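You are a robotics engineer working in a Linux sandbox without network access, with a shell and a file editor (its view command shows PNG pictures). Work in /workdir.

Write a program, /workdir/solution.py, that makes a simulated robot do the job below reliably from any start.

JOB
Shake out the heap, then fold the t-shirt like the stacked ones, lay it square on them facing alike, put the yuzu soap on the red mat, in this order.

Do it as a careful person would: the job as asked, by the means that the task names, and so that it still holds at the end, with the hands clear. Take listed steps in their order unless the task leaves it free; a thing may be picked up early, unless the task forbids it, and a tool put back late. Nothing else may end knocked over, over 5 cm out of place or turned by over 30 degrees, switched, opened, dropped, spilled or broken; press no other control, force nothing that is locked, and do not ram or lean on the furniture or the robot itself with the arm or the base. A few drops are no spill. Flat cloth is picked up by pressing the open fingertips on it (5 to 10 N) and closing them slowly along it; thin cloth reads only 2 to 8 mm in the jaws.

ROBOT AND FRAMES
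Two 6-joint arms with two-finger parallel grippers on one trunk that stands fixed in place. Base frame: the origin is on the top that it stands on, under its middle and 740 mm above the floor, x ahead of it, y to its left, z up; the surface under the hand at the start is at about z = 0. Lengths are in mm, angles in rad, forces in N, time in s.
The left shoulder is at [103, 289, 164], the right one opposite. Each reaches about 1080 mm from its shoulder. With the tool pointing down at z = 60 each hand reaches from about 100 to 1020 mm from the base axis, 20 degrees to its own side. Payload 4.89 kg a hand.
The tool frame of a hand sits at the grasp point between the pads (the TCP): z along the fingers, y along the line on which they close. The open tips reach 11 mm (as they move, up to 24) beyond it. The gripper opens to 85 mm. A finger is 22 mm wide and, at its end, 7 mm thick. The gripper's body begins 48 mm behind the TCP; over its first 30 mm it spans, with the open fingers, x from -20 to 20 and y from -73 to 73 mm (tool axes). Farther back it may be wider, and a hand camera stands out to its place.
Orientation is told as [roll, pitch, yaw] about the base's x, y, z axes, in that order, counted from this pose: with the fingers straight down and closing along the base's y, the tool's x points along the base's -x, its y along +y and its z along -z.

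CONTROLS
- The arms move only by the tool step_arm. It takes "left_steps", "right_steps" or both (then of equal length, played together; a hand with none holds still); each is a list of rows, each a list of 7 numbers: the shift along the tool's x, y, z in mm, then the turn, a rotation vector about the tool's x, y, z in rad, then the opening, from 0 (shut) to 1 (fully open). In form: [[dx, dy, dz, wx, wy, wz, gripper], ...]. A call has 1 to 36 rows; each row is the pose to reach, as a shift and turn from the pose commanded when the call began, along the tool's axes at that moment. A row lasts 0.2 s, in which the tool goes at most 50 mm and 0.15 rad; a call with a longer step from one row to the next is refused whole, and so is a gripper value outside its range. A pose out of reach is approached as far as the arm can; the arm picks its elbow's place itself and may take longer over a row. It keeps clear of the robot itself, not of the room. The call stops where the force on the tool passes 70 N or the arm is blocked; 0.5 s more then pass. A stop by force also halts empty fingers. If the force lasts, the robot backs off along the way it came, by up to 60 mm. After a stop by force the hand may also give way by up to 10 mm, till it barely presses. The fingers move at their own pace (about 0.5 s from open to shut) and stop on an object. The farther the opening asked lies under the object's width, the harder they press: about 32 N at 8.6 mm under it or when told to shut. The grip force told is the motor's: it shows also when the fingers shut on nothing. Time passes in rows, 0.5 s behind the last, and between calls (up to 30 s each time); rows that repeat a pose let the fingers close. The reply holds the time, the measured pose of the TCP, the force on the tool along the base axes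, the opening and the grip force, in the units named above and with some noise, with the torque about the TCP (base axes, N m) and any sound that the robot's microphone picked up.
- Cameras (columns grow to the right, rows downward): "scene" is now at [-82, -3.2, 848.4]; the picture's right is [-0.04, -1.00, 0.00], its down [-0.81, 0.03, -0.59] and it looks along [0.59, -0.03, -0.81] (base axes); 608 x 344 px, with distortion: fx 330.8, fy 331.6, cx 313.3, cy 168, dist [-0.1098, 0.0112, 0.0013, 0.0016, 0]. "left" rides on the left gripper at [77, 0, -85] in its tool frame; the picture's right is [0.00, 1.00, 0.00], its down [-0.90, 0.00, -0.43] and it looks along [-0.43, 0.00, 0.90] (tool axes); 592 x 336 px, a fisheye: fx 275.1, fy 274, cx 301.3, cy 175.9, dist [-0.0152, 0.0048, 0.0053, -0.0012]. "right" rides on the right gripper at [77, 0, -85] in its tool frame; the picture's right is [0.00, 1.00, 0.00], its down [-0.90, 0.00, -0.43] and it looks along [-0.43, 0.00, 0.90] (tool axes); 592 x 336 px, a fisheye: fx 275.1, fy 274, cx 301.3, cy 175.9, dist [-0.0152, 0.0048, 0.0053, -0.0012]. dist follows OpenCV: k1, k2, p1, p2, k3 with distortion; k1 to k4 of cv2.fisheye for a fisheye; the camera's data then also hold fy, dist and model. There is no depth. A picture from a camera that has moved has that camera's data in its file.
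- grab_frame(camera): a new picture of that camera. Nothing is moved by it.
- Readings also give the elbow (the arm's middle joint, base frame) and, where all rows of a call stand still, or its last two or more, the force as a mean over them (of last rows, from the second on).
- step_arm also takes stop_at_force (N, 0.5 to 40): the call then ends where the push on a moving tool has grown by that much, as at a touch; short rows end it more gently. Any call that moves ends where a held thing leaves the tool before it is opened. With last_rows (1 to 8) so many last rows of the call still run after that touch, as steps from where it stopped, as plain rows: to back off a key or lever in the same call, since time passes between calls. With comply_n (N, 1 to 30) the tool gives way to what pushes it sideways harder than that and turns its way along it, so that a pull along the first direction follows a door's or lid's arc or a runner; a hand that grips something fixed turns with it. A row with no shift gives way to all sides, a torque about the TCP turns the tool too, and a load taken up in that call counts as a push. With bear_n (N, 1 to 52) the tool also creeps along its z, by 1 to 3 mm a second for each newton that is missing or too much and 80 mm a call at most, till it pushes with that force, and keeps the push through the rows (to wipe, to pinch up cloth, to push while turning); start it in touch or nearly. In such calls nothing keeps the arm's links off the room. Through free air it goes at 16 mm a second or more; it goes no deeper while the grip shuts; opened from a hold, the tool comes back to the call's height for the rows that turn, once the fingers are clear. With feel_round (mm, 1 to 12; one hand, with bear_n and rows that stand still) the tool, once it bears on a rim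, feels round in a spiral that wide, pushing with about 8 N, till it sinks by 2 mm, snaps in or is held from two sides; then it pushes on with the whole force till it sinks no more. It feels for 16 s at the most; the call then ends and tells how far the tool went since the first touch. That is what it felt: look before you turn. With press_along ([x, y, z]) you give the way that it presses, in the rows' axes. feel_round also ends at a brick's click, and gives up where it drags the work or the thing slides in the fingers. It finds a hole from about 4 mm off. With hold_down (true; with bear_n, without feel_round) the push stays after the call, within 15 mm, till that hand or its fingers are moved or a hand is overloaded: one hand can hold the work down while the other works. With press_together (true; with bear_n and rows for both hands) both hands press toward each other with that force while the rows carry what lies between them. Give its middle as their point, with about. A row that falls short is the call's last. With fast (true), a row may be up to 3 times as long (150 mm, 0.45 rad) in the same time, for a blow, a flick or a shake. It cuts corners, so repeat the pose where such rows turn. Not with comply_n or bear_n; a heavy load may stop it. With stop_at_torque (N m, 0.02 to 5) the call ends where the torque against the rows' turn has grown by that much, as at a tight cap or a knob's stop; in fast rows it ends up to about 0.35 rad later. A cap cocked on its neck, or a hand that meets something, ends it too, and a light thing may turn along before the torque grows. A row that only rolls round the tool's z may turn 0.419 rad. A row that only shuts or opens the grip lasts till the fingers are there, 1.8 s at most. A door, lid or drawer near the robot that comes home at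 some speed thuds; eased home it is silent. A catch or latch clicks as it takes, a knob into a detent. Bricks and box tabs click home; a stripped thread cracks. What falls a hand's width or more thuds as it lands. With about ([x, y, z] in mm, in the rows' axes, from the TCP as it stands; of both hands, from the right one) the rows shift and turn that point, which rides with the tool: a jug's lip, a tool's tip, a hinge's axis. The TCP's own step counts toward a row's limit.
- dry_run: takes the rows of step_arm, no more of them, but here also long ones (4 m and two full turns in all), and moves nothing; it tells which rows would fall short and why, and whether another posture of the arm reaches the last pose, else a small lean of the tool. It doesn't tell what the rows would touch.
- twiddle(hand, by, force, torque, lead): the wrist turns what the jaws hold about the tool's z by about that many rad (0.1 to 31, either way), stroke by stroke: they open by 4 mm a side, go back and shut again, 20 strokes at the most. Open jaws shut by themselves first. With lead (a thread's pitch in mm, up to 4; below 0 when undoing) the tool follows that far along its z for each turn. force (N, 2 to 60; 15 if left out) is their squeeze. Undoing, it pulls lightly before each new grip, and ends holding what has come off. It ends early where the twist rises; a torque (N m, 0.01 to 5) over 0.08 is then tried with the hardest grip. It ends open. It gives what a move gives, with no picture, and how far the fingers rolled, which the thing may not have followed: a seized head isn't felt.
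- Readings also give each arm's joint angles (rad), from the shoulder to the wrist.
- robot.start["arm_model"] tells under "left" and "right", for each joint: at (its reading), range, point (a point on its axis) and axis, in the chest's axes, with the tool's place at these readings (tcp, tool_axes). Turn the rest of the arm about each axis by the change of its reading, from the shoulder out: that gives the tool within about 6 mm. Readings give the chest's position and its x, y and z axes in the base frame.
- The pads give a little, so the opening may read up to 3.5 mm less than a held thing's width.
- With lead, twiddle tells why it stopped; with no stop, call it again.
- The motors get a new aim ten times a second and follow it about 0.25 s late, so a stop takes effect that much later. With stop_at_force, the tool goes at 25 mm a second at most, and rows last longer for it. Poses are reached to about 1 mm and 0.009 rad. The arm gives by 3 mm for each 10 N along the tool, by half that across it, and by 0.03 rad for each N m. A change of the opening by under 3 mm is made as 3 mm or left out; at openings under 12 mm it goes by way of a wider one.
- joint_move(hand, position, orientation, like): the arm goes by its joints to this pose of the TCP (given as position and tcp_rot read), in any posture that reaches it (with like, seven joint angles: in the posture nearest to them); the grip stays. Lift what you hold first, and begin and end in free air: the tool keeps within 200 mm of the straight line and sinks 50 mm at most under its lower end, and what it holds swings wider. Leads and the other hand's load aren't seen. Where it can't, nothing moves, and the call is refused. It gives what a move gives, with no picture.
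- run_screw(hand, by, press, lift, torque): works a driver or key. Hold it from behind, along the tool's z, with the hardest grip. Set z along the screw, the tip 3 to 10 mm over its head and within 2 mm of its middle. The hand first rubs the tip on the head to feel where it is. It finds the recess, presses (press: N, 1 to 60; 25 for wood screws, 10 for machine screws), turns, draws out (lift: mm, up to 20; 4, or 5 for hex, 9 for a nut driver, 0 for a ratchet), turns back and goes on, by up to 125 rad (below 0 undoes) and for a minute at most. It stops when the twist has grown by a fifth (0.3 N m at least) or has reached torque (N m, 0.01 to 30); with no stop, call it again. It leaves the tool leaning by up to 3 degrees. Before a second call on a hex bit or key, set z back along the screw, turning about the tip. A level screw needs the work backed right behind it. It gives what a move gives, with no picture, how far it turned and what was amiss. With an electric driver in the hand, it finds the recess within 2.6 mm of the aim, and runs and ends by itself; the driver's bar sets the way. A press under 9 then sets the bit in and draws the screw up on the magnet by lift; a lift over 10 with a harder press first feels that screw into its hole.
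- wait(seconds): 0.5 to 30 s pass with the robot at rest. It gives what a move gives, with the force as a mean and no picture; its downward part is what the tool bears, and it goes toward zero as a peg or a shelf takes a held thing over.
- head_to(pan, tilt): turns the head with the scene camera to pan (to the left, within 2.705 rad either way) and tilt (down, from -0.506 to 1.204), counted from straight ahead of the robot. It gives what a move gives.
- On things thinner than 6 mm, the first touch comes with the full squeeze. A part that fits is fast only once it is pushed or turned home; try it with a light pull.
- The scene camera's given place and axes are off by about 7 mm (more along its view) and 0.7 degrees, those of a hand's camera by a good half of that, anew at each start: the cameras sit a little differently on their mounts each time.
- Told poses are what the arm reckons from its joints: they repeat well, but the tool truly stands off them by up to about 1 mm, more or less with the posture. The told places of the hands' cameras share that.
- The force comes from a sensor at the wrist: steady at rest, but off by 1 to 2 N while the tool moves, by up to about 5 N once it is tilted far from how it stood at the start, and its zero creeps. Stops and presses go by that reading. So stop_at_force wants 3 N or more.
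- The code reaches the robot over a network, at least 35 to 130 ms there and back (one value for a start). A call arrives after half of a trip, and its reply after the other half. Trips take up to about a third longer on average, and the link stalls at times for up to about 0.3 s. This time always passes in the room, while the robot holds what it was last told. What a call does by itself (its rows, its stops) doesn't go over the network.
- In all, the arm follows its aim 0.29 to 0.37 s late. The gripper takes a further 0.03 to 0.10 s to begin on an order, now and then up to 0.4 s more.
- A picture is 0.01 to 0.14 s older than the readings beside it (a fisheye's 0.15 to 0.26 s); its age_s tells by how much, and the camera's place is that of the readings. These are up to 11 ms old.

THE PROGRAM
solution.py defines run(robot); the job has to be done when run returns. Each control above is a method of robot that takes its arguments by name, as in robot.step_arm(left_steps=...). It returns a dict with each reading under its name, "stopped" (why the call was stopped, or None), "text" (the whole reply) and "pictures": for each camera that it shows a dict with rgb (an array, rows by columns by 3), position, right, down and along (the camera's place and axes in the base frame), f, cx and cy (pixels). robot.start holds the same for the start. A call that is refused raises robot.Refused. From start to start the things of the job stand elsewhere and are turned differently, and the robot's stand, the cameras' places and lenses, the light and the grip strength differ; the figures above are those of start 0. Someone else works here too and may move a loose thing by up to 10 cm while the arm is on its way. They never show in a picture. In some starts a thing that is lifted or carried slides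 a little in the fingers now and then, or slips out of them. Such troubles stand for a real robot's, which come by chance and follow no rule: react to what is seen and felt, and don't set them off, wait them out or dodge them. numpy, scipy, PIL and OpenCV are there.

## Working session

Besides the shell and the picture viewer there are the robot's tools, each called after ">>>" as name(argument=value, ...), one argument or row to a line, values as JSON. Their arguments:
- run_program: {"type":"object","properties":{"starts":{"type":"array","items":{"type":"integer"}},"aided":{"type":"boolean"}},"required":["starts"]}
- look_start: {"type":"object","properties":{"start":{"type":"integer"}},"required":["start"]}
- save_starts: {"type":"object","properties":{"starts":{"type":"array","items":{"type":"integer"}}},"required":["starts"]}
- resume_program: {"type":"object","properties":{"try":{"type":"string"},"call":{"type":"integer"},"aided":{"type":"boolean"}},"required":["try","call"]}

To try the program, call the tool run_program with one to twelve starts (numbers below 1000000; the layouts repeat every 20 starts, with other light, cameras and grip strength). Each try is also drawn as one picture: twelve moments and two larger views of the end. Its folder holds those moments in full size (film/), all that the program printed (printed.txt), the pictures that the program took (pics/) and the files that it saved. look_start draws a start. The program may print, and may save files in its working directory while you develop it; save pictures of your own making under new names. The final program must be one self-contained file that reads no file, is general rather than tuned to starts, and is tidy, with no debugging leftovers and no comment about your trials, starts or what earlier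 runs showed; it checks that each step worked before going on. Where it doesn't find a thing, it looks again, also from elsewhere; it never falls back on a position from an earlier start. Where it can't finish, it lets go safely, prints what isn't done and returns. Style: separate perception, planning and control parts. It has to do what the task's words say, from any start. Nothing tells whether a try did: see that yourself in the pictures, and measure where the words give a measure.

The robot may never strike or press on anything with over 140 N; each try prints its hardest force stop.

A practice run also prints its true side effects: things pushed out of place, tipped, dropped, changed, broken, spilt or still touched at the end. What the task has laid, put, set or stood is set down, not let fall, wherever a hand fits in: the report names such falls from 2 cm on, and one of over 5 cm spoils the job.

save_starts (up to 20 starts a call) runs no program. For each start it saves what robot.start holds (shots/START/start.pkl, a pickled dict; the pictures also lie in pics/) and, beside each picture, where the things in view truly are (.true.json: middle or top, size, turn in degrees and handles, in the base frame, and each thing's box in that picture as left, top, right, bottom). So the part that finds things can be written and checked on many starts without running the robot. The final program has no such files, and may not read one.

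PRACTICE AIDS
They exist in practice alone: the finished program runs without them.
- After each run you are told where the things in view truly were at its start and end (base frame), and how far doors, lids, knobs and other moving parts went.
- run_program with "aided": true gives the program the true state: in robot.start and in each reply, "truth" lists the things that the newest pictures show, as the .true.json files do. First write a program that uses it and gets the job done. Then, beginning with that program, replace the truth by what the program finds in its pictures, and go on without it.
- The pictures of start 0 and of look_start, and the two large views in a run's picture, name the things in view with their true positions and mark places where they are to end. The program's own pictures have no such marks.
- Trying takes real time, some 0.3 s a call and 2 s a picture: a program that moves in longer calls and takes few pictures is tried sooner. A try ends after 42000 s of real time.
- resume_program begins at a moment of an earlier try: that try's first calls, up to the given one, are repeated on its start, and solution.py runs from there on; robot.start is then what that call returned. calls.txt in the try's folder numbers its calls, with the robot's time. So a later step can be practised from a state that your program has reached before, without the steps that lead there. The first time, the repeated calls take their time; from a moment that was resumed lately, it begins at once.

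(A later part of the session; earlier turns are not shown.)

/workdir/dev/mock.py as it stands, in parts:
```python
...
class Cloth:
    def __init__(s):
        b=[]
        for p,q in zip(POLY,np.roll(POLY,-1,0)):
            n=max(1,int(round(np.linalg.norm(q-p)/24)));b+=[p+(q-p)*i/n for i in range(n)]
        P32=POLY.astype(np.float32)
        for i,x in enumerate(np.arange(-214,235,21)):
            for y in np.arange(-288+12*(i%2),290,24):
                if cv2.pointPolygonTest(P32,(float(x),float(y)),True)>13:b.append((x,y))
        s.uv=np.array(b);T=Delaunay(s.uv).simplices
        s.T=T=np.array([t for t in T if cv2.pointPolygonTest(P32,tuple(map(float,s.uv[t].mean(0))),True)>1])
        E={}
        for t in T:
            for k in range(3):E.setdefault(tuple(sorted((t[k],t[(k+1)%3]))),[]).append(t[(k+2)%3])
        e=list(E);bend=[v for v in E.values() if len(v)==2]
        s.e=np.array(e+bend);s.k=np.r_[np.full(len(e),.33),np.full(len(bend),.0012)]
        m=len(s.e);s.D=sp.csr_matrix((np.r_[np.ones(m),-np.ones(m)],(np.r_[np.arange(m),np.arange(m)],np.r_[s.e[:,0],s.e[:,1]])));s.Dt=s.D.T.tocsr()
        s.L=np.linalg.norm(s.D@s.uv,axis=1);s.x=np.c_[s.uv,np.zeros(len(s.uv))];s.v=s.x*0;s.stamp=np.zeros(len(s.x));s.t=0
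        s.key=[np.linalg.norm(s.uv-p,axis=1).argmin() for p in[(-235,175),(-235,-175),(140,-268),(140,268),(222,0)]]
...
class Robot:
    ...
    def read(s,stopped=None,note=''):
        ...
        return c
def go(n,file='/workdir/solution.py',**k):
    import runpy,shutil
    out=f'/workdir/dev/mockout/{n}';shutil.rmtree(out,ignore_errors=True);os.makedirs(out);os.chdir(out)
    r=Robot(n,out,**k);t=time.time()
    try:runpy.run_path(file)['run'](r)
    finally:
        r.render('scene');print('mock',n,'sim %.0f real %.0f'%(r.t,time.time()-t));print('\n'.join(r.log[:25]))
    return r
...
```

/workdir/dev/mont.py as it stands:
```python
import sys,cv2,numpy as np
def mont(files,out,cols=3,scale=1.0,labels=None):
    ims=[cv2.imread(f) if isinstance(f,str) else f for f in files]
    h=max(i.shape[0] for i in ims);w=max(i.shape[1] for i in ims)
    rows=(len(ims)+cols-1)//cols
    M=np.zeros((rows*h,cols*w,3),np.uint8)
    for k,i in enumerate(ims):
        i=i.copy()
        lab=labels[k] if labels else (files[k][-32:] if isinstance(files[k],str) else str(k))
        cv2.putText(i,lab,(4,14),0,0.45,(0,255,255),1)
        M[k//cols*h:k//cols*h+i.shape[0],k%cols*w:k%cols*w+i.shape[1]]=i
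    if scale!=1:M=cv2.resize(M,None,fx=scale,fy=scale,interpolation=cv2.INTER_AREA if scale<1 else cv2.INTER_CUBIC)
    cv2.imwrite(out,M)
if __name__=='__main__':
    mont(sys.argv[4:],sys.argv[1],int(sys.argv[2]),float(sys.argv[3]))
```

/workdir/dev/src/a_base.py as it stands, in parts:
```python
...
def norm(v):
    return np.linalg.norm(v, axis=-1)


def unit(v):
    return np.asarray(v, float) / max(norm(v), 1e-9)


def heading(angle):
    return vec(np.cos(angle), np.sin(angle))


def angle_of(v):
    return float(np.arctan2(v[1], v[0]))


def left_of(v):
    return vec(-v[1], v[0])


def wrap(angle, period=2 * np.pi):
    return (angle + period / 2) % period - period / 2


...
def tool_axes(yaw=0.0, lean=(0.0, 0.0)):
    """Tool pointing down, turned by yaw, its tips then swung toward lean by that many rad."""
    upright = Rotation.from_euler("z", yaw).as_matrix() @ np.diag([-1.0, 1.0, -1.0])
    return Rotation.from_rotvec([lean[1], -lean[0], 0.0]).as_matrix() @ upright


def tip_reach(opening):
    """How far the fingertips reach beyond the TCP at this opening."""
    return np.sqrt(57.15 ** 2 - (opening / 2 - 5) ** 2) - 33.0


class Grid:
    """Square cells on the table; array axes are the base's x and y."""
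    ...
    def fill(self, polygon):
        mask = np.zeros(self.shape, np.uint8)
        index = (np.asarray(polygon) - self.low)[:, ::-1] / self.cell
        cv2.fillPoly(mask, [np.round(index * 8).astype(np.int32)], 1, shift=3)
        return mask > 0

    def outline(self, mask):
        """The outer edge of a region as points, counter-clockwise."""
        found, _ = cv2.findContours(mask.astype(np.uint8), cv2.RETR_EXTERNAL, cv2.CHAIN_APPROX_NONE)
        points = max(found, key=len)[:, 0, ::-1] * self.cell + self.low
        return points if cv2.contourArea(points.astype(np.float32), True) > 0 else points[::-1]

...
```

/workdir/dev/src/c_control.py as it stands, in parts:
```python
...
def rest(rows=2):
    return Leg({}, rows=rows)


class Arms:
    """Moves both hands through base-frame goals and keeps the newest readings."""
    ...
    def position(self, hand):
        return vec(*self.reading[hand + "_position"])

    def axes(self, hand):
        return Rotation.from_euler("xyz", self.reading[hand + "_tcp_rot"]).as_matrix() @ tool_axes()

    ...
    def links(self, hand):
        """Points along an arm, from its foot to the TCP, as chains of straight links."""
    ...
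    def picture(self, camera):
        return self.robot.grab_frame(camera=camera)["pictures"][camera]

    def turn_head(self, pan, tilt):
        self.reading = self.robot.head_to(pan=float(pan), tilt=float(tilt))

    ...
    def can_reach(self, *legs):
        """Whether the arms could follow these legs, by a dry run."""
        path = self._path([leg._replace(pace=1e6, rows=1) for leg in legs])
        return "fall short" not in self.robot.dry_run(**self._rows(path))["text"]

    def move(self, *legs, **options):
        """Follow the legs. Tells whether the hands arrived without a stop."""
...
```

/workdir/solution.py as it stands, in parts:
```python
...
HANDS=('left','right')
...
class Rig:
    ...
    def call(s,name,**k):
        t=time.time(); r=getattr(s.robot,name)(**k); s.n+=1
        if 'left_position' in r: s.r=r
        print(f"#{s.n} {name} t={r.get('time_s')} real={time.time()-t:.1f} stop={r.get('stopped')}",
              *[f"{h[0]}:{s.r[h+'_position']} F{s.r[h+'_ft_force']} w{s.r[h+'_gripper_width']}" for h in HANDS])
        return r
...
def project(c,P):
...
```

```bash
cd /workdir; cat > dev/src/b_see.py <<'E'


# -------------------------------------------------------------- perception

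TABLE = Grid((90, -700), (830, 620), 2.5)


def plan_view(picture, grid, z=0.0):
    """The picture as seen from straight above at height z, and where it is valid."""
    points = np.dstack([grid.points, np.full(grid.shape, float(z))])
    pixels = project(picture, points).astype(np.float32)
    rows, columns = picture["rgb"].shape[:2]
    valid = ((pixels > 1) & (pixels < (columns - 2, rows - 2))).all(-1)
    image = cv2.remap(np.ascontiguousarray(picture["rgb"]), pixels[..., 0], pixels[..., 1], cv2.INTER_LINEAR)
    return image.astype(np.float32), valid


def hidden_by(chains, picture, grid, z=0.0, radius=68.0):
    """The cells that chains of thick links hide from a camera."""
    eye = np.asarray(picture["position"])
    rays = np.dstack([grid.points, np.full(grid.shape, float(z))])[::2, ::2] - eye
    rays /= norm(rays)[..., None]
    hidden = np.zeros(rays.shape[:2], bool)
    for chain in chains:
        for start, end in zip(chain, chain[1:]):
            for centre in np.linspace(start, end, 2 + int(norm(end - start) / 50)) - eye:
                hidden |= rays @ centre > np.sqrt(max(centre @ centre - radius ** 2, 0))
    return np.kron(hidden, np.ones((2, 2), bool))[:grid.shape[0], :grid.shape[1]]


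def blueness(image):
    smooth = cv2.GaussianBlur(image, (0, 0), 0.8) + 6.0
    return np.log(smooth[..., 2] / smooth[..., 0])


def regions(mask, least=1):
    labels, count = ndimage.label(mask)
    sizes = np.bincount(labels.ravel(), minlength=count + 1)
    return [labels == i for i in np.argsort(-sizes[1:]) + 1 if sizes[i] >= least]


def cloth_mask(image, valid):
    blue = blueness(image)
    wood = np.median(blue[valid & (blue < -0.25)])
    mask = ndimage.binary_opening(valid & (blue > wood + 0.48), iterations=2)
    return ndimage.binary_fill_holes(mask)
E
cat > dev/src/x_exp.py <<'E'

import pickle, time
STARTS=%STARTS%
Pinch=namedtuple('Pinch','anchor outward opening yaw')
class X:
    def __init__(s,robot):
        s.robot=robot; s.arms=Arms(robot); s.n=0; s.f=open('log.txt','w'); s.t0=time.time()
        p=vec(*robot.start['left_position'],*robot.start['right_position']); s.idx=int(np.argmin([norm(p-q) for q in np.array(STARTS)]))
        s.T={t['name']:t for t in robot.start['truth']}; s.bear=s.idx%2==1
        for name in('step_arm','dry_run','grab_frame'):
            def wrapf(name=name,f=getattr(robot,name)):
                def g(**k):
                    r=f(**k)
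                    for t in r.get('truth') or []: s.T[t['name']]=t
                    if name=='step_arm': s.log(f"  t={r['time_s']} real={time.time()-s.t0:.0f}",*[f"{h[0]}:{np.round(r[h+'_position'])} F{np.round(r[h+'_ft_force'])} w{r[h+'_gripper_width']}" for h in HANDS],str(r['stopped'] or '')[:90],r['text'].split('time_s')[0][:200], [l for l in r['text'].split('\n') if 'sound' in l or 'short' in l])
                    if name=='dry_run' and 'short' in r['text']: s.log('  dry',r['text'][:150])
                    return r
                return g
            setattr(s,'_'+name,wrapf())
        class P:pass
        P=P();P.start=robot.start;P.step_arm=s._step_arm;P.dry_run=s._dry_run;P.grab_frame=s._grab_frame;P.head_to=robot.head_to;s.arms.robot=P
    def log(s,*a): print(*a,file=s.f,flush=True)
    def pic(s,cam,tag,extra=None):
        p=s.arms.picture(cam); s.n+=1
        pickle.dump(dict(pic=p,truth=dict(s.T),reading={k:v for k,v in s.arms.reading.items() if k not in('pictures','text')},links=[s.arms.links(h) for h in HANDS],extra=extra),open(f'd{s.n:03d}_{tag}_{cam}.pkl','wb'))
        return p
    def K(s):
        t=s.T['blue t-shirt']; return np.array(t['own_corners']+[t['neck']],float)[:,:2]
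    def scene(s,tag):
        p=s.pic('scene',tag); im,ok=plan_view(p,TABLE,5)
        ok&=~hidden_by([s.arms.links(h) for h in HANDS],p,TABLE)&~s.tray
        t=s.T['blue t-shirt']; s.log(tag,'open',t['lies_open'],t['own_corners'],t['neck'])
        return regions(cloth_mask(im,ok))[0]
    def near(s,hand,xy,tag):
        p=s.pic(hand,tag,xy); g=Grid(xy-110,xy+110,1.5); im,ok=plan_view(p,g,5)
        return g,regions(cloth_mask(im,ok))[0]
def yaw_for(hand,u): 
    c=-SIDE[hand]*np.pi/4
    return wrap(angle_of(u)-np.pi/2-c,np.pi)+c
def tip(grid,mask,u,depth):
    P=grid.points[mask]; d=P@u; e=P[d>d.max()-4]; e=e[len(e)//2]
    w=unit(e-P[norm(P-e)<50].mean(0)); return e-w*depth,w
SURVEY={LEFT:Goal(vec(400,340,420),tool_axes(),30.),RIGHT:Goal(vec(400,-130,420),tool_axes(),30.)}
def hover(x,P,extra={}):
    return x.arms.move(Leg({**{h:Goal(at(p.anchor+p.outward*p.opening/2,110),tool_axes(p.yaw),p.opening) for h,p in P.items()},**extra},BRISK),rest(2))
def pinch(x,P,floor=2.,lean=0.):
    A=x.arms
    def goal(p,w,dz): return Goal(at(p.anchor+p.outward*(w/2+1),tip_reach(w)+dz),tool_axes(p.yaw,-p.outward*lean),w)
    A.move(Leg({h:goal(p,p.opening,floor+22) for h,p in P.items()}),Leg({h:goal(p,p.opening,floor+(2 if x.bear else -2.5)) for h,p in P.items()},SLOW))
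    legs=[Leg({h:goal(p,p.opening*f,floor+(2 if x.bear else -2.5)) for h,p in P.items()}) for f in np.linspace(1,0,8)[1:]]
    if x.bear: A.move(rest(2),*legs,bear_n=7)
    else: A.move(*legs)
def pick_tip(x,hand,mask,u,tag):
    a,w=tip(TABLE,mask,u,30); hover(x,{hand:Pinch(a,w,46.,yaw_for(hand,w))})
    g,m=x.near(hand,a,tag); m&=norm(g.points-a)<70
    a,w=tip(g,m,w,32); pinch(x,{hand:Pinch(a,w,46.,yaw_for(hand,w))})
def trail(x,hand):
    A=x.arms; s=SIDE[hand]; o=OTHER[hand]; top=vec(430,100-s*220,700); p=A.position(hand)
    A.move(Leg({hand:Goal(at(p,140)),o:Goal(opening=40.)},BRISK,2),Leg({hand:Goal(at((p+top)/2,420),tool_axes(0,(0,-s*.6))),o:Goal(vec(380,s*-1*(330 if s>0 else 560),330),tool_axes())},BRISK),Leg({hand:Goal(top,tool_axes(0,(0,-s*1.1)))},BRISK),
        *[Leg({hand:Goal(top+vec(d,0,-abs(d)))},QUICK) for d in(50,-50,50,0)],rest(1),
        Leg({hand:Goal(vec(430,90+s*340,140),tool_axes(0,(0,-s*.5))),o:Goal(SURVEY[o].position+vec(0,-s*20,0))},60.),rest(1))
def formation(centre,d,width,z,yaws,lean):
    n=left_of(d)*np.sign(d[0]); th=angle_of(d*np.sign(d[0]))
    return {h:Goal(at(centre+n*SIDE[h]*width/2,z),tool_axes(yaws[h]+th,-d*lean)) for h in HANDS}
def hang_and_lay(x,width,length,d,end,tag,keep_yaw=True):
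    A=x.arms; pl,pr=A.position(LEFT),A.position(RIGHT); th=angle_of((pl-pr)[:2])-np.pi/2
    yaws={h:(angle_of(-A.axes(h)[:2,0])-th if keep_yaw else 0.) for h in HANDS}
    z=min(length+50,520); c=vec(430,110); e=vec(1,0)
    A.move(Leg({h:Goal(A.position(h)+vec(0,0,70)) for h in HANDS},BRISK),Leg(formation(c,e,width,z,yaws,0),BRISK),rest(1))
    A.move(Leg(formation(c,e,width+260,z,yaws,0)),stop_at_force=3)
    width=norm(A.position(LEFT)-A.position(RIGHT)); x.log(tag,'taut',width); width-=9
    A.move(Leg(formation(c,e,width,z,yaws,0)),*[Leg(formation(c+e*k,e,width,z-abs(k)/2,yaws,0),QUICK) for k in(50,-50,50,0)],rest(1))
    x.pic('scene',tag+'_hang')
    start=end-d*(length+30); back=d[0]<0
    A.move(Leg(formation(start,d,width,length+45,yaws,.9 if back else .3),BRISK),rest(2),Leg(formation(end-d*30,d,width,48,yaws,.45),40.),Leg(formation(end,d,width-6,38,yaws,.45),20.),rest(1))
    x.pic('scene',tag+'_laid')
    A.move(Leg({h:Goal(opening=34.) for h in HANDS}),Leg({h:Goal(A.position(h)+at(d*30,35)) for h in HANDS},25.),Leg({h:Goal(A.position(h)+at(d*20,140)) for h in HANDS},BRISK),Leg(SURVEY,QUICK),rest(2))
    x.pic(LEFT,tag+'_survey');x.pic(RIGHT,tag+'_survey')
    return x.scene(tag+'_survey')
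def by_y(a,b): return {LEFT:a,RIGHT:b} if a.anchor[1]>b.anchor[1] else {LEFT:b,RIGHT:a}
def with_yaw(P): return {h:p._replace(yaw=yaw_for(h,p.outward)) for h,p in P.items()}
def choose(x,a,b,ends):
    """assignment and yaw by dry run"""
    opts=[]
    for k,(l,r) in enumerate((((a,ends[0]),(b,ends[1])),((b,ends[1]),(a,ends[0])))):
        for fl in(0,1):
            for fr in(0,1):
                P=with_yaw({LEFT:l[0],RIGHT:r[0]}); P={h:p._replace(yaw=wrap(p.yaw+np.pi*f)) for (h,p),f in zip(P.items(),(fl,fr))}
                cost=(r[0].anchor[1]+r[1][1]-l[0].anchor[1]-l[1][1])/200+fl+fr+sum(3*(norm(q[0].anchor-(60,420*sg))<300) for q,sg in((l,1),(r,-1)))
                opts.append((cost,P,{LEFT:l[1],RIGHT:r[1]}))
    opts.sort(key=lambda t:t[0])
    for c,P,E in opts:
        if x.arms.can_reach(Leg({h:Goal(at(p.anchor+p.outward*25,300),tool_axes(p.yaw)) for h,p in P.items()}),Leg({h:Goal(at(p.anchor+p.outward*25,25)) for h,p in P.items()}),Leg({h:Goal(at(E[h],45),tool_axes(p.yaw,p.outward*.45)) for h,p in P.items()})): return P,E
    x.log('NO OPTION'); return opts[0][1:]
def fold(x,a,b,centre,u,tag,top,floor=2.):
    ends=[p.anchor-2*((p.anchor-centre)@u)*u for p in(a,b)]
    P,E=choose(x,a,b,ends); A=x.arms
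    A.move(Leg({h:Goal(at(p.anchor+p.outward*p.opening/2,300),tool_axes(p.yaw)) for h,p in P.items()},QUICK))
    hover(x,P); [x.pic(h,tag+'_hover') for h in HANDS]; pinch(x,P,floor); [x.pic(h,tag+'_held') for h in HANDS]
    legs=[]
    for t in np.linspace(0,1,12 if top>15 else 9)[1:]:
        g={}
        for h,p in P.items():
            r=norm(E[h]-p.anchor)/2; th=np.pi*t
            g[h]=Goal(at(p.anchor-u*r*(1-np.cos(th)),26+top*t+.78*r*np.sin(th)),tool_axes(p.yaw,u*.5*t))
        legs.append(Leg(g))
    A.move(*legs,rest(1)); x.pic('scene',tag+'_over')
    A.move(Leg({h:Goal(A.position(h)+vec(0,0,4),opening=28.) for h in HANDS},rows=2),Leg({h:Goal(A.position(h)+at(-u*35,25)) for h in HANDS},20.),Leg({h:Goal(A.position(h)+at(-u*35,130)) for h in HANDS},BRISK),Leg({h:Goal(at(A.position(h),300)) for h in HANDS},QUICK),Leg(SURVEY,QUICK),rest(2))
    x.pic(LEFT,tag+'_survey');x.pic(RIGHT,tag+'_survey')
    return x.scene(tag+'_survey')
def run(robot):
    x=X(robot); A=x.arms; x.log('idx',x.idx)
    A.turn_head(0.08,1.03)
    mat=x.T['red mat']; mu=heading(np.radians(mat['yaw'])); ma=left_of(mu); M=vec(*mat['top'][:2]); S=M-178*mu
    x.tray=TABLE.fill([M-123*mu+i*195*mu+j*170*ma for i,j in((1,1),(1,-1),(-1,-1),(-1,1))])
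    soap=lambda:(vec(*x.T['yuzu soap']['centre'][:2]),wrap(np.radians(x.T['yuzu soap']['yaw'])+np.pi/4,np.pi)-np.pi/4)
    p,yw=soap()
    A.move(Leg({LEFT:Goal(at(p,300),tool_axes(yw),70.),RIGHT:Goal(at(S-(0,0),300),tool_axes(),85.)},BRISK),Leg({LEFT:Goal(at(p,130))}),rest(2))
    x.pic(LEFT,'soap');x.pic(RIGHT,'stack');p,yw=soap()
    A.move(Leg({LEFT:Goal(at(p,90),tool_axes(yw)),RIGHT:Goal(vec(400,-330,380))}),Leg({LEFT:Goal(at(p,27))},25.),rest(1));x.pic(LEFT,'soaplow')
    A.move(Leg({LEFT:Goal(opening=33.)}),rest(2))
    A.move(Leg({LEFT:Goal(at(p,70))}),Leg({LEFT:Goal(vec(400,400,70))}),Leg({LEFT:Goal(vec(330,330,190))}),Leg({LEFT:Goal(vec(190,0,190),tool_axes(-1.2))}),Leg({LEFT:Goal(vec(140,-90,60))}),Leg({LEFT:Goal(vec(140,-90,28))},SLOW),rest(1))
    x.pic(LEFT,'soapset')
    A.move(Leg({LEFT:Goal(opening=60.)}),rest(1),Leg({LEFT:Goal(vec(140,-90,110))}),Leg({LEFT:Goal(vec(250,50,300))},BRISK),Leg({LEFT:SURVEY[LEFT]},BRISK),rest(2))
    m=x.scene('heap')
    pick_tip(x,LEFT,m,unit(vec(-.3,1)),'heap'); hand=LEFT
    for k in range(4):
        trail(x,hand); m=x.scene(f'trail{k}'); o=OTHER[hand]; x.pic(o,f'trail{k}')
        pick_tip(x,o,m&(abs(TABLE.points[...,0]-430)<250),vec(0,-SIDE[hand]),f'tip{k}')
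        gap=A.position(LEFT)-A.position(RIGHT); x.log('gap',norm(gap))
        if k>=1 and norm(gap)>410: break
        hand=o
    m=hang_and_lay(x,min(norm(gap),560),340,vec(1,0),vec(655,140),'diag',False)
    w,inset=[(50.,36.),(40.,44.),(44.,28.)][x.idx%3]
    def exposed(K,m):
        O=TABLE.outline(m); return [min(norm(O-k))<24 for k in K]
    def corner(k,m):
        P=TABLE.points[m]; e=P[norm(P-k).argmin()]; u=unit(e-P[norm(P-e)<55].mean(0)); return Pinch(k-u*34,u,46.,0)
    def face_down_dir(left_is_0,hem):
        far=(not left_is_0)
        if hem: return (-heading(.26),vec(262,44)) if far else (heading(-.26),vec(665,52))
        return (heading(.26),vec(655,150)) if far else (-heading(-.26),vec(260,150))
    for c in range(3):
        K=x.K(); e=exposed(K,m); x.log('exposed',e)
        flat=x.T['blue t-shirt']['lies_open']>.75 or c==2; hemflat=norm(K[0]-K[1])>300
        a=unit(K[4]-(K[0]+K[1])/2); mode='hem' if (e[0] and e[1]) else 'sleeves'
        if c==0 and e[2] and e[3] and x.idx%4<2: mode='sleeves'
        if c==2 and x.idx//3 in(1,2) and norm(K[2]-K[3])>490: mode='shoulders'
        x.log('cycle',c,mode)
        if mode=='hem':
            if hemflat:
                n=unit(K[1]-K[0]); a=left_of(n)*np.sign(left_of(n)@(TABLE.points[m].mean(0)-K[0]))
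                p,q=Pinch(K[0]+n*16+a*inset,-a,w,0),Pinch(K[1]-n*16+a*inset,-a,w,0)
            else: p,q=corner(K[0],m),corner(K[1],m)
            width,length=290,450
        elif mode=='sleeves': p,q=corner(K[3],m),corner(K[2],m); width,length=440,390
        else:
            n=unit(K[2]-K[3]); mid=(K[2]+K[3])/2; a=left_of(n)*np.sign(left_of(n)@a); y,up=((150,68),(200,40))[x.idx//3-1]
            p,q=Pinch(mid-n*y+a*(up-30),a,44.,0),Pinch(mid+n*y+a*(up-30),a,44.,0); width,length=2*y-20,380+up-30
        P=with_yaw(by_y(p,q)); left0=p.anchor[1]>q.anchor[1]
        hover(x,P); [x.pic(h,f'c{c}{mode}_hover') for h in HANDS]; pinch(x,P); [x.pic(h,f'c{c}{mode}_held') for h in HANDS]
        d,end=face_down_dir(left0,mode=='hem')
        if c==0: d,end=vec(1,0),vec(665,140)
        m=hang_and_lay(x,width,length,d,end,f'c{c}{mode}',mode=='shoulders' or (mode=='hem' and hemflat))
    K=x.K(); H=(K[0]+K[1])/2; a=unit(K[4]-H); n=left_of(a); L=norm(K[4]-H)+13; C=H+a*L/2
    if x.T['blue t-shirt']['lies_open'] and x.T['blue t-shirt']['lies_open']<.75: return
    for first,s in enumerate((1,-1) if n[1]>0 else (-1,1)):
        K=x.K(); hem=K[:2][np.argmax(K[:2]@n*s)]; sl=K[2:4][np.argmax(K[2:4]@n*s)]
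        m=fold(x,Pinch(hem+a*25-s*n*26,s*n,44.,0),Pinch(sl-a*30-s*n*42,s*n,44.,0),C+s*n*106,s*n,f'side{first}',10+3*first)
    K=x.K(); N=K[4]; H=H+a*((K[0]+K[1])/2-H)@a*0 if False else H
    top=(N-C)@a+13; mid=C+a*(top-L/2)/2
    m=fold(x,Pinch(C+a*(top-48)+n*84,a,60.,0),Pinch(C+a*(top-48)-n*84,a,60.,0),mid,a,'half',24,4.)
    P=TABLE.points[m]; core=P[abs((P-C)@n)<60]; edge=C+a*np.percentile((core-C)@a,99.5)+n*np.mean(np.percentile((P-C)@n,[1,99]))
    turn=wrap(angle_of(ma)-angle_of(-a)); y0=angle_of(a)-np.pi/2
    y0,turn=min(((wrap(y0+k*np.pi),turn+j*2*np.pi) for k in(0,1) for j in(-1,0,1)),key=lambda t:max(abs(t[0]-.7),abs(t[0]+t[1]-.3)))
    p=Pinch(edge-a*45,a,70.,y0); hover(x,{RIGHT:p},{LEFT:Goal(vec(400,450,420))}); x.pic(RIGHT,'packet_hover'); pinch(x,{RIGHT:p},5.,.1); x.pic(RIGHT,'packet_held')
    far=S+ma*135; r=205
    legs=[Leg({RIGHT:Goal(at(p.anchor-a*r*(1-np.cos(t))*.8,30+r*np.sin(t)),tool_axes(y0))}) for t in(.4,.8,1.2,1.57)]
    A.move(*legs,Leg({RIGHT:Goal(at(p.anchor-a*r*.8,330))})); x.pic('scene','packet_up')
    A.move(Leg({RIGHT:Goal(at((p.anchor-a*r*.8+far)/2,330),tool_axes(y0+turn/2))},BRISK),Leg({RIGHT:Goal(at(far,330),tool_axes(y0+turn))},BRISK),rest(3)); x.pic('scene','packet_over')
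    end=S-ma*(122-45)
    A.move(Leg({RIGHT:Goal(at(far,290))},30.),Leg({RIGHT:Goal(at(end+ma*25,100),tool_axes(y0+turn,ma*.5))},30.),Leg({RIGHT:Goal(at(end,86))},SLOW),rest(1)); x.pic('scene','packet_down')
    A.move(Leg({RIGHT:Goal(at(end,92),opening=45.)},rows=2),Leg({RIGHT:Goal(at(end-ma*45,120))},20.),Leg({RIGHT:Goal(at(end-ma*20,220))}),Leg({RIGHT:Goal(at(S,280),tool_axes(angle_of(ma)),85.)},BRISK),rest(2))
    x.pic(RIGHT,'final'); x.pic('scene','final'); x.log(x.T)
E
cat > dev/build_exp.sh <<'E'
cd /workdir
python3 - "$@" <<'P'
import pickle,sys
S=[]
for i in range(20):
    s=pickle.load(open(f'shots/{i}/start.pkl','rb'));S.append(s['left_position']+s['right_position'])
t=''.join(open('dev/src/'+f+'.py').read() for f in sys.argv[1:])
open('solution.py','w').write(t.replace('%STARTS%',str(S)))
P
E
bash dev/build_exp.sh a_base b_see c_control x_exp; cd dev; (python3 mock.py 0 > m0.txt 2>&1 & python3 mock.py 4 > m1.txt 2>&1; wait); tail -30 m0.txt m1.txt; grep -v '^  t=' mockout/0/log.txt | cut -c1-160
```

```text
idx 0
heap open 0 [[521.0, 114.0, 0.0], [470.0, 286.0, 0.0], [393.0, 58.0, 0.0], [414.0, 127.0, 0.0]] [423.0, 96.0, 0.0]
trail0 open 0 [[432.0, 176.0, 2.0], [393.0, 428.0, 100.0], [515.0, 197.0, 21.0], [395.0, 132.0, 0.0]] [365.0, 103.0, 0.0]
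gap 390.21480528455214
trail1 open 0 [[323.0, -0.0, 0.0], [357.0, 130.0, 0.0], [423.0, -59.0, 0.0], [394.0, -271.0, 56.0]] [456.0, -243.0, 46.0]
gap 370.28675416424943
trail2 open 0 [[387.0, 318.0, 0.0], [433.0, 445.0, 112.0], [525.0, 225.0, 0.0], [446.0, 37.0, 0.0]] [396.0, 74.0, 19.0]
gap 376.7897532949152
trail3 open 0 [[397.0, 67.0, 0.0], [525.0, 131.0, 0.0], [464.0, -174.0, 0.0], [430.0, -228.0, 121.0]] [419.0, -237.0, 90.0]
gap 381.19671165889906
diag taut 435.3633783255657
diag_survey open 0 [[593.0, 224.0, 0.0], [635.0, 381.0, 16.0], [472.0, 76.0, 0.0], [714.0, -100.0, 0.0]] [608.0, -45.0, 0.0]
exposed [np.True_, np.True_, np.True_, np.True_, np.False_]
cycle 0 sleeves
c0sleeves taut 483.33333333333326
c0sleeves_survey open 0 [[328.0, -13.0, 0.0], [478.0, 113.0, 0.0], [636.0, 338.0, 0.0], [638.0, -113.0, 0.0]] [621.0, 134.0, 0.0]
exposed [np.True_, np.False_, np.False_, np.True_, np.False_]
cycle 1 sleeves
c1sleeves taut 450.8333333333333
c1sleeves_survey open 0 [[378.0, -66.0, 0.0], [354.0, 218.0, 0.0], [543.0, 413.0, 9.0], [731.0, -71.0, 0.0]] [640.0, 167.0, 4.0]
exposed [np.True_, np.True_, np.True_, np.True_, np.False_]
cycle 2 hem
c2hem taut 300.83333333333337
c2hem_survey open 0 [[289.0, -116.0, 0.0], [258.0, 138.0, 0.0], [381.0, 362.0, 0.0], [667.0, -20.0, 0.0]] [609.0, 254.0, 0.0]
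side0_survey open 0 [[292.0, -122.0, 0.0], [250.0, 112.0, 0.0], [420.0, 141.0, 0.0], [667.0, -19.0, 0.0]] [604.0, 254.0, 5.0]
side1_survey open 0 [[281.0, -111.0, 0.0], [254.0, 117.0, 0.0], [420.0, 142.0, 0.0], [438.0, 159.0, 0.0]] [605.0, 250.0, 6.0]
  dry right hand would fall short
  dry right hand would fall short
  dry right hand would fall short
  dry right hand would fall short
  dry hand would fall short
  dry hand would fall short
  dry hand would fall short
  dry hand would fall short
NO OPTION
half_survey open 0 [[270.0, -118.0, 0.0], [251.0, 128.0, 0.0], [381.0, 224.0, 11.0], [425.0, 93.0, 0.0]] [305.0, 25.0, 17.0]
{'blue t-shirt': {'name': 'blue t-shirt', 'centre': [473.10402190032903, -387.4726123365269, 58.9130102542344], 'own_corners': [[454.0, -496.0, 43.0], [561.0, -tail: option used in invalid context -- 3
```

```bash
cd /workdir/dev; cat m0.txt m1.txt | cut -c1-150; python3 mont.py a.png 5 0.6 mockout/0/*.png
```

```text
mock 0 sim 218 real 26
CLEARANCE -3 {'left': [380.0, 560.0, 330.0], 'right': [430.0, 320.0, 700.0]} t=44
CLEARANCE -3 {'left': [380.0, 560.0, 330.0], 'right': [430.0, 320.0, 700.0]} t=70
TENSION 32 t=118
TENSION 32 t=119
TENSION 41 t=119
TENSION 33 t=120
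TENSION 33 t=120
TENSION 33 t=121
TENSION 33 t=121
TENSION 33 t=121
TENSION 33 t=121
TENSION 31 t=122
TENSION 30 t=122
TENSION 31 t=123
TENSION 33 t=123
TENSION 33 t=123
TENSION 33 t=123
TENSION 33 t=123
TENSION 33 t=124
TENSION 33 t=124
TENSION 33 t=124
TENSION 33 t=124
TENSION 33 t=124
TENSION 33 t=125
TENSION 33 t=125
mock 4 sim 216 real 25
CLEARANCE -3 {'left': [380.0, 560.0, 330.0], 'right': [430.0, 320.0, 700.0]} t=44
SHORT right [716. 216. 300.] 387 t=131
CLEARANCE -200 {'left': [402.0, 330.0, 324.0], 'right': [653.0, 146.0, 324.0]} t=131
SHORT right [414.  -4. 344.] 50 t=132
SHORT right [444.  18. 321.] 101 t=132
SHORT right [474.  40. 297.] 153 t=132
SHORT right [504.  62. 274.] 205 t=133
SHORT right [535.  84. 250.] 258 t=133
SHORT right [565. 106. 227.] 312 t=133
SHORT right [595. 128. 204.] 366 t=133
SHORT right [625. 150. 180.] 420 t=133
SHORT right [655. 172. 157.] 475 t=134
SHORT right [686. 194. 133.] 530 t=134
SHORT right [716. 216. 110.] 584 t=134
SHORT right [716. 216. 110.] 584 t=134
SHORT right [716. 216. 110.] 584 t=134
SHORT right [328. -63. 379.] 31 t=135
SHORT right [352. -45. 358.] 63 t=136
SHORT right [376. -28. 337.] 95 t=136
SHORT right [401. -11. 316.] 128 t=136
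SHORT right [425.   7. 295.] 161 t=136
SHORT right [449.  24. 275.] 194 t=136
SHORT right [473.  42. 254.] 228 t=137
SHORT right [498.  59. 233.] 261 t=137
SHORT right [522.  77. 212.] 295 t=137
```

View /workdir/dev/a.png

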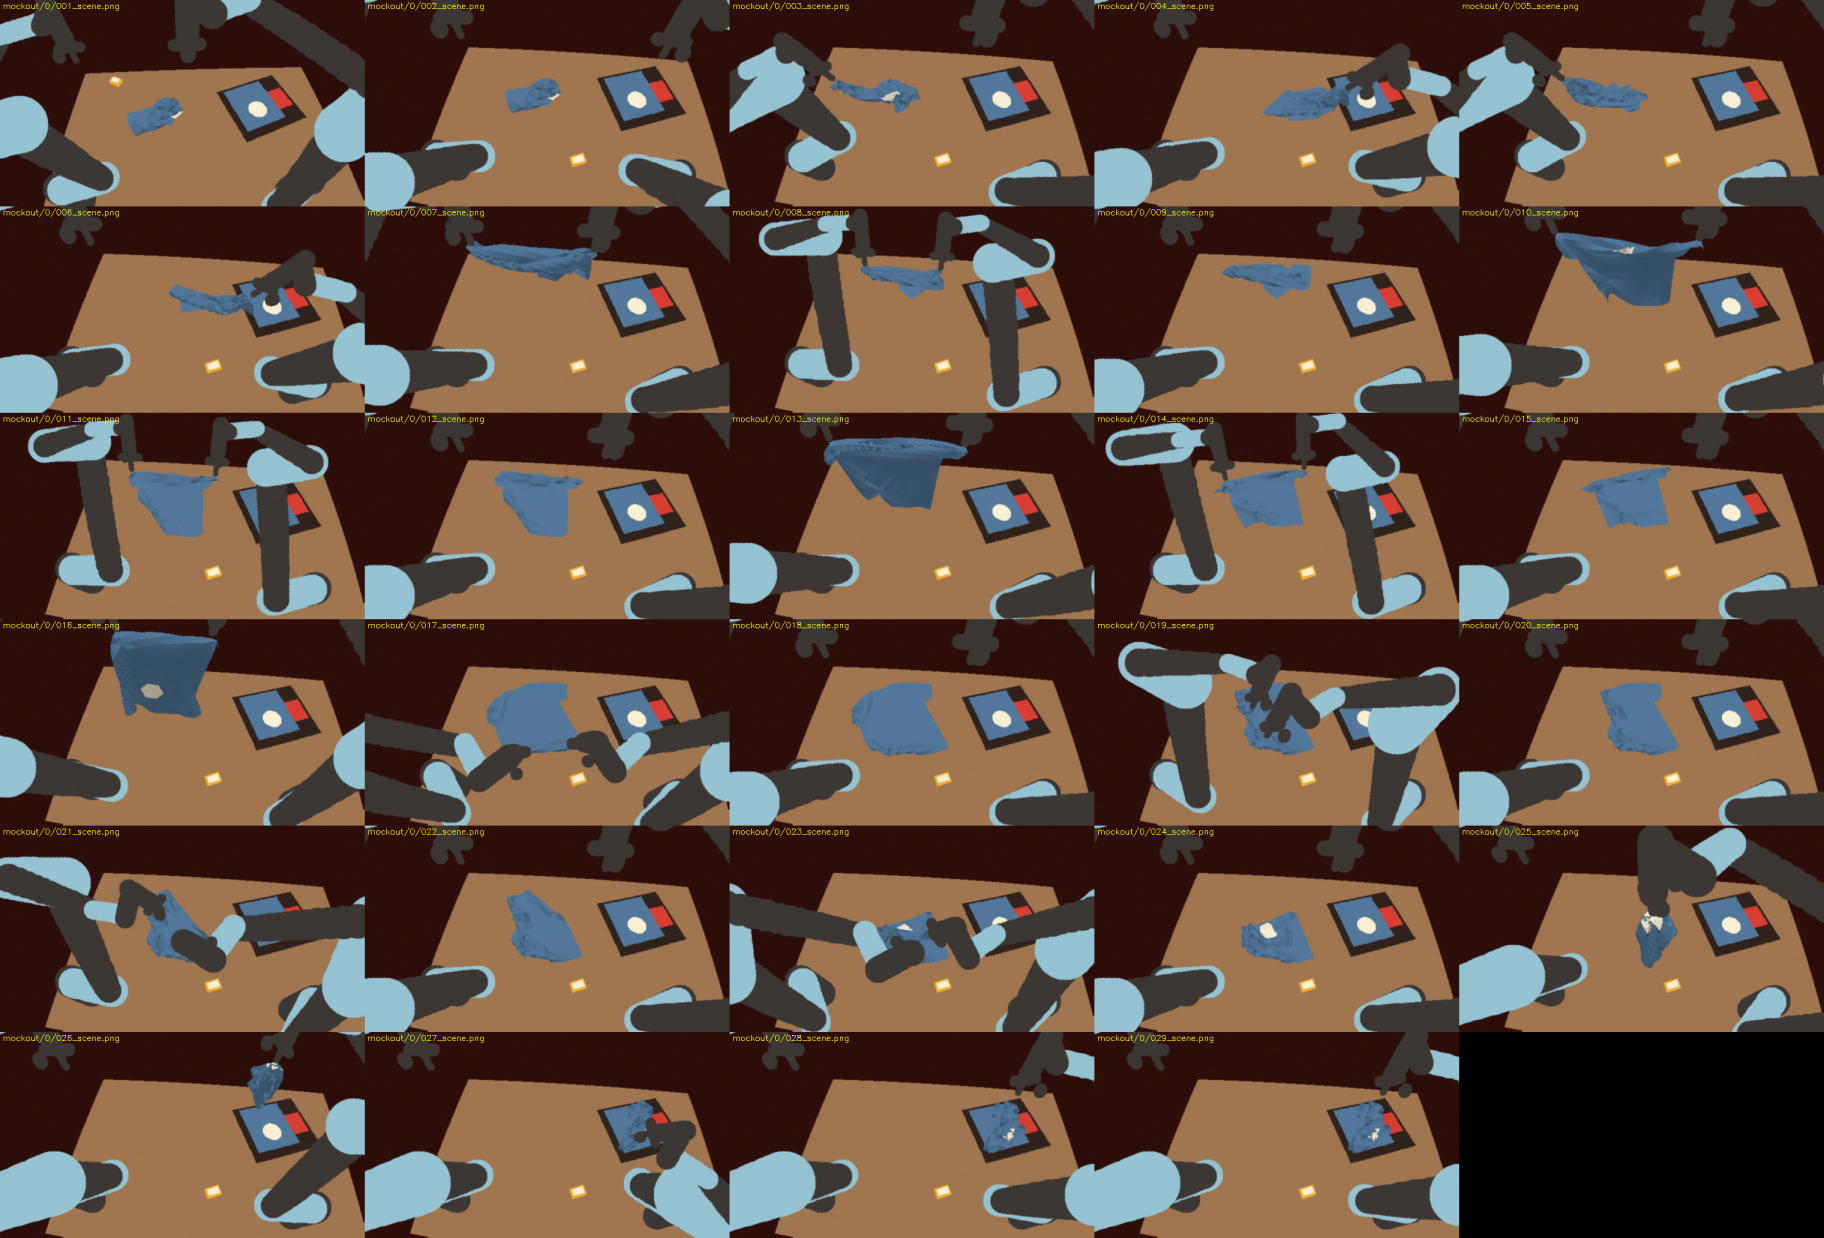

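```bash
cd /workdir; python3 - <<'E'
f='dev/src/x_exp.py';t=open(f).read()
t=t.replace("if k>=1 and norm(gap)>410: break","if k>=1 and norm(gap)>365 or k==2: break")
t=t.replace("width,length=290,450","width,length=270,450").replace("width,length=440,390","width,length=410,390").replace("2*y-20,380","2*y-40,380")
t=t.replace("p.outward*25,300)","p.outward*25,170)").replace("p.outward*p.opening/2,300)","p.outward*p.opening/2,170)").replace("Leg({h:Goal(at(A.position(h),300)) for h in HANDS},QUICK),","")
t=t.replace("(330 if s>0 else 560)","(330 if s>0 else 600)")
open(f,'w').write(t)
E
bash dev/build_exp.sh a_base b_see c_control x_exp; cd dev; (python3 mock.py 1 5 > m0.txt 2>&1 & python3 mock.py 4 8 > m1.txt 2>&1; wait); cat m0.txt m1.txt | cut -c1-130 | awk '!/^(TENSION|SHORT)/ || n++%8==0'
```

```text
mock 1 sim 44 real 4
TENSION 39 t=36
CLEARANCE -3 {'left': [380.0, 600.0, 330.0], 'right': [430.0, 320.0, 700.0]} t=44
Traceback (most recent call last):
  File "/workdir/dev/mock.py", line 197, in <module>
    for n in sys.argv[1:]:go(int(n))
                          ~~^^^^^^^^
  File "/workdir/dev/mock.py", line 192, in go
    try:runpy.run_path(file)['run'](r)
        ~~~~~~~~~~~~~~~~~~~~~~~~~~~^^^
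  File "/workdir/solution.py", line 395, in run
    pick_tip(x,o,m&(abs(TABLE.points[...,0]-430)<250),vec(0,-SIDE[hand]),f'tip{k}')
    ~~~~~~~~^^^^^^^^^^^^^^^^^^^^^^^^^^^^^^^^^^^^^^^^^^^^^^^^^^^^^^^^^^^^^^^^^^^^^^^
  File "/workdir/solution.py", line 320, in pick_tip
    a,w=tip(TABLE,mask,u,30); hover(x,{hand:Pinch(a,w,46.,yaw_for(hand,w))})
        ~~~^^^^^^^^^^^^^^^^^
  File "/workdir/solution.py", line 307, in tip
    P=grid.points[mask]; d=P@u; e=P[d>d.max()-4]; e=e[len(e)//2]
                                      ~~~~~^^
ValueError: zero-size array to reduction operation maximum which has no identity
/workdir/dev/mock.py:36: RuntimeWarning: overflow encountered in multiply
  d=s.D@y;l=np.sqrt((d*d).sum(1))+1e-9;y-=s.Dt@(d*(s.k*(1-s.L/l))[:,None])
  return umr_sum(a, axis, dtype, out, keepdims, initial, where)
/workdir/dev/mock.py:39: RuntimeWarning: overflow encountered in multiply
  y[:,:2]-=sl*np.minimum(1,.7*np.minimum(pen,.02)/(np.sqrt((sl*sl).sum(1))+1e-9))[:,None]
/workdir/dev/mock.py:40: RuntimeWarning: overflow encountered in divide
  v=(y-x)/dt;x=y
/workdir/dev/mock.py:39: RuntimeWarning: invalid value encountered in multiply
  y[:,:2]-=sl*np.minimum(1,.7*np.minimum(pen,.02)/(np.sqrt((sl*sl).sum(1))+1e-9))[:,None]
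  r = _umath_linalg.det(a, signature=signature)
mock 4 sim 192 real 22
CLEARANCE -3 {'left': [380.0, 600.0, 330.0], 'right': [430.0, 320.0, 700.0]} t=44
mock 8 sim 144 real 18
CLEARANCE -3 {'left': [380.0, 600.0, 330.0], 'right': [430.0, 320.0, 700.0]} t=44
TENSION 25 t=114
TENSION 25 t=117
TENSION 25 t=119
Traceback (most recent call last):
  File "/workdir/dev/mock.py", line 197, in <module>
    for n in sys.argv[1:]:go(int(n))
                          ~~^^^^^^^^
  File "/workdir/dev/mock.py", line 192, in go
    try:runpy.run_path(file)['run'](r)
        ~~~~~~~~~~~~~~~~~~~~~~~~~~~^^^
  File "/workdir/solution.py", line 435, in run
    m=fold(x,Pinch(hem+a*25-s*n*26,s*n,44.,0),Pinch(sl-a*30-s*n*42,s*n,44.,0),C+s*n*106,s*n,f'side{first}',10+3*first)
  File "/workdir/solution.py", line 363, in fold
    P,E=choose(x,a,b,ends); A=x.arms
        ~~~~~~^^^^^^^^^^^^
  File "/workdir/solution.py", line 359, in choose
    if x.arms.can_reach(Leg({h:Goal(at(p.anchor+p.outward*25,170),tool_axes(p.yaw)) for h,p in P.items()}),Leg({h:Goal(at(p.anchor
       ~~~~~~~~~~~~~~~~^^^^^^^^^^^^^^^^^^^^^^^^^^^^^^^^^^^^^^^^^^^^^^^^^^^^^^^^^^^^^^^^^^^^^^^^^^^^^^^^^^^^^^^^^^^^^^^^^^^^^^^^^^^
  File "/workdir/solution.py", line 245, in can_reach
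    path = self._path([leg._replace(pace=1e6, rows=1) for leg in legs])
  File "/workdir/solution.py", line 223, in _path
    turns = {h: Rotation.from_matrix(now[h].axes.T @ end[h].axes).as_rotvec() for h in now}
                ~~~~~~~~~~~~~~~~~~~~^^^^^^^^^^^^^^^^^^^^^^^^^^^^^
  File "scipy/spatial/transform/_rotation.pyx", line 1159, in scipy.spatial.transform._rotation.Rotation.from_matrix
numpy.linalg.LinAlgError: SVD did not converge
```

```bash
cd /workdir/dev; sed -i 's/np.full(len(e),.33)/np.full(len(e),.27)/' mock.py; cat mockout/1/log.txt | cut -c1-170 | tail -14; python3 mont.py a.png 3 0.7 mockout/1/*.png
```

```text
  t=13.5 real=0 l:[140. -90.  28.] F[0. 0. 0.] w37.0 r:[ 400. -330.  380.] F[0. 0. 0.] w85.0   []
  t=17.4 real=0 l:[400. 340. 420.] F[0. 0. 0.] w30.000000000000004 r:[ 400. -330.  380.] F[0. 0. 0.] w85.0   []
heap open 0 [[466.0, 8.0, 0.0], [550.0, 170.0, 0.0], [361.0, 210.0, 0.0], [400.0, 153.0, 0.0]] [429.0, 36.0, 19.0]
  t=19.5 real=1 l:[366. 204. 110.] F[0. 0. 0.] w46.0 r:[ 400. -330.  380.] F[0. 0. 0.] w85.0   []
  t=21.0 real=1 l:[366. 199.  25.] F[0. 0. 0.] w46.0 r:[ 400. -330.  380.] F[0. 0. 0.] w85.0   []
  t=23.4 real=1 l:[379. 180.  24.] F[0. 0. 0.] w5.0 r:[ 400. -330.  380.] F[0. 0. 0.] w85.0   []
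  t=30.4 real=2 l:[430. 430. 140.] F[0. 0. 0.] w5.0 r:[ 400. -150.  420.] F[0. 0. 0.] w40.0   []
trail0 open 0 [[352.0, 424.0, 0.0], [336.0, 455.0, 0.0], [427.0, 449.0, 114.0], [439.0, 419.0, 15.0]] [412.0, 387.0, 0.0]
  t=33.2 real=2 l:[430. 430. 140.] F[0. 0. 0.] w5.0 r:[413. 309. 110.] F[0. 0. 0.] w46.0   []
  t=34.7 real=3 l:[430. 430. 140.] F[0. 0. 0.] w5.0 r:[406. 307.  25.] F[0. 0. 0.] w46.0   []
  t=37.1 real=3 l:[430. 430. 140.] F[ -4. -25. -28.] w5.0 r:[413. 328.  24.] F[ 4. 25. 28.] w5.0   []
gap 155.0889500338485
  t=44.1 real=4 l:[400. 360. 420.] F[0. 0. 0.] w40.0 r:[ 430. -250.  140.] F[0. 0. 0.] w5.0   []
trail1 open 0 [[470.0, -241.0, 45.0], [506.0, -303.0, 75.0], [513.0, -283.0, 46.0], [525.0, -287.0, 81.0]] [440.0, -237.0, 72.0]
```

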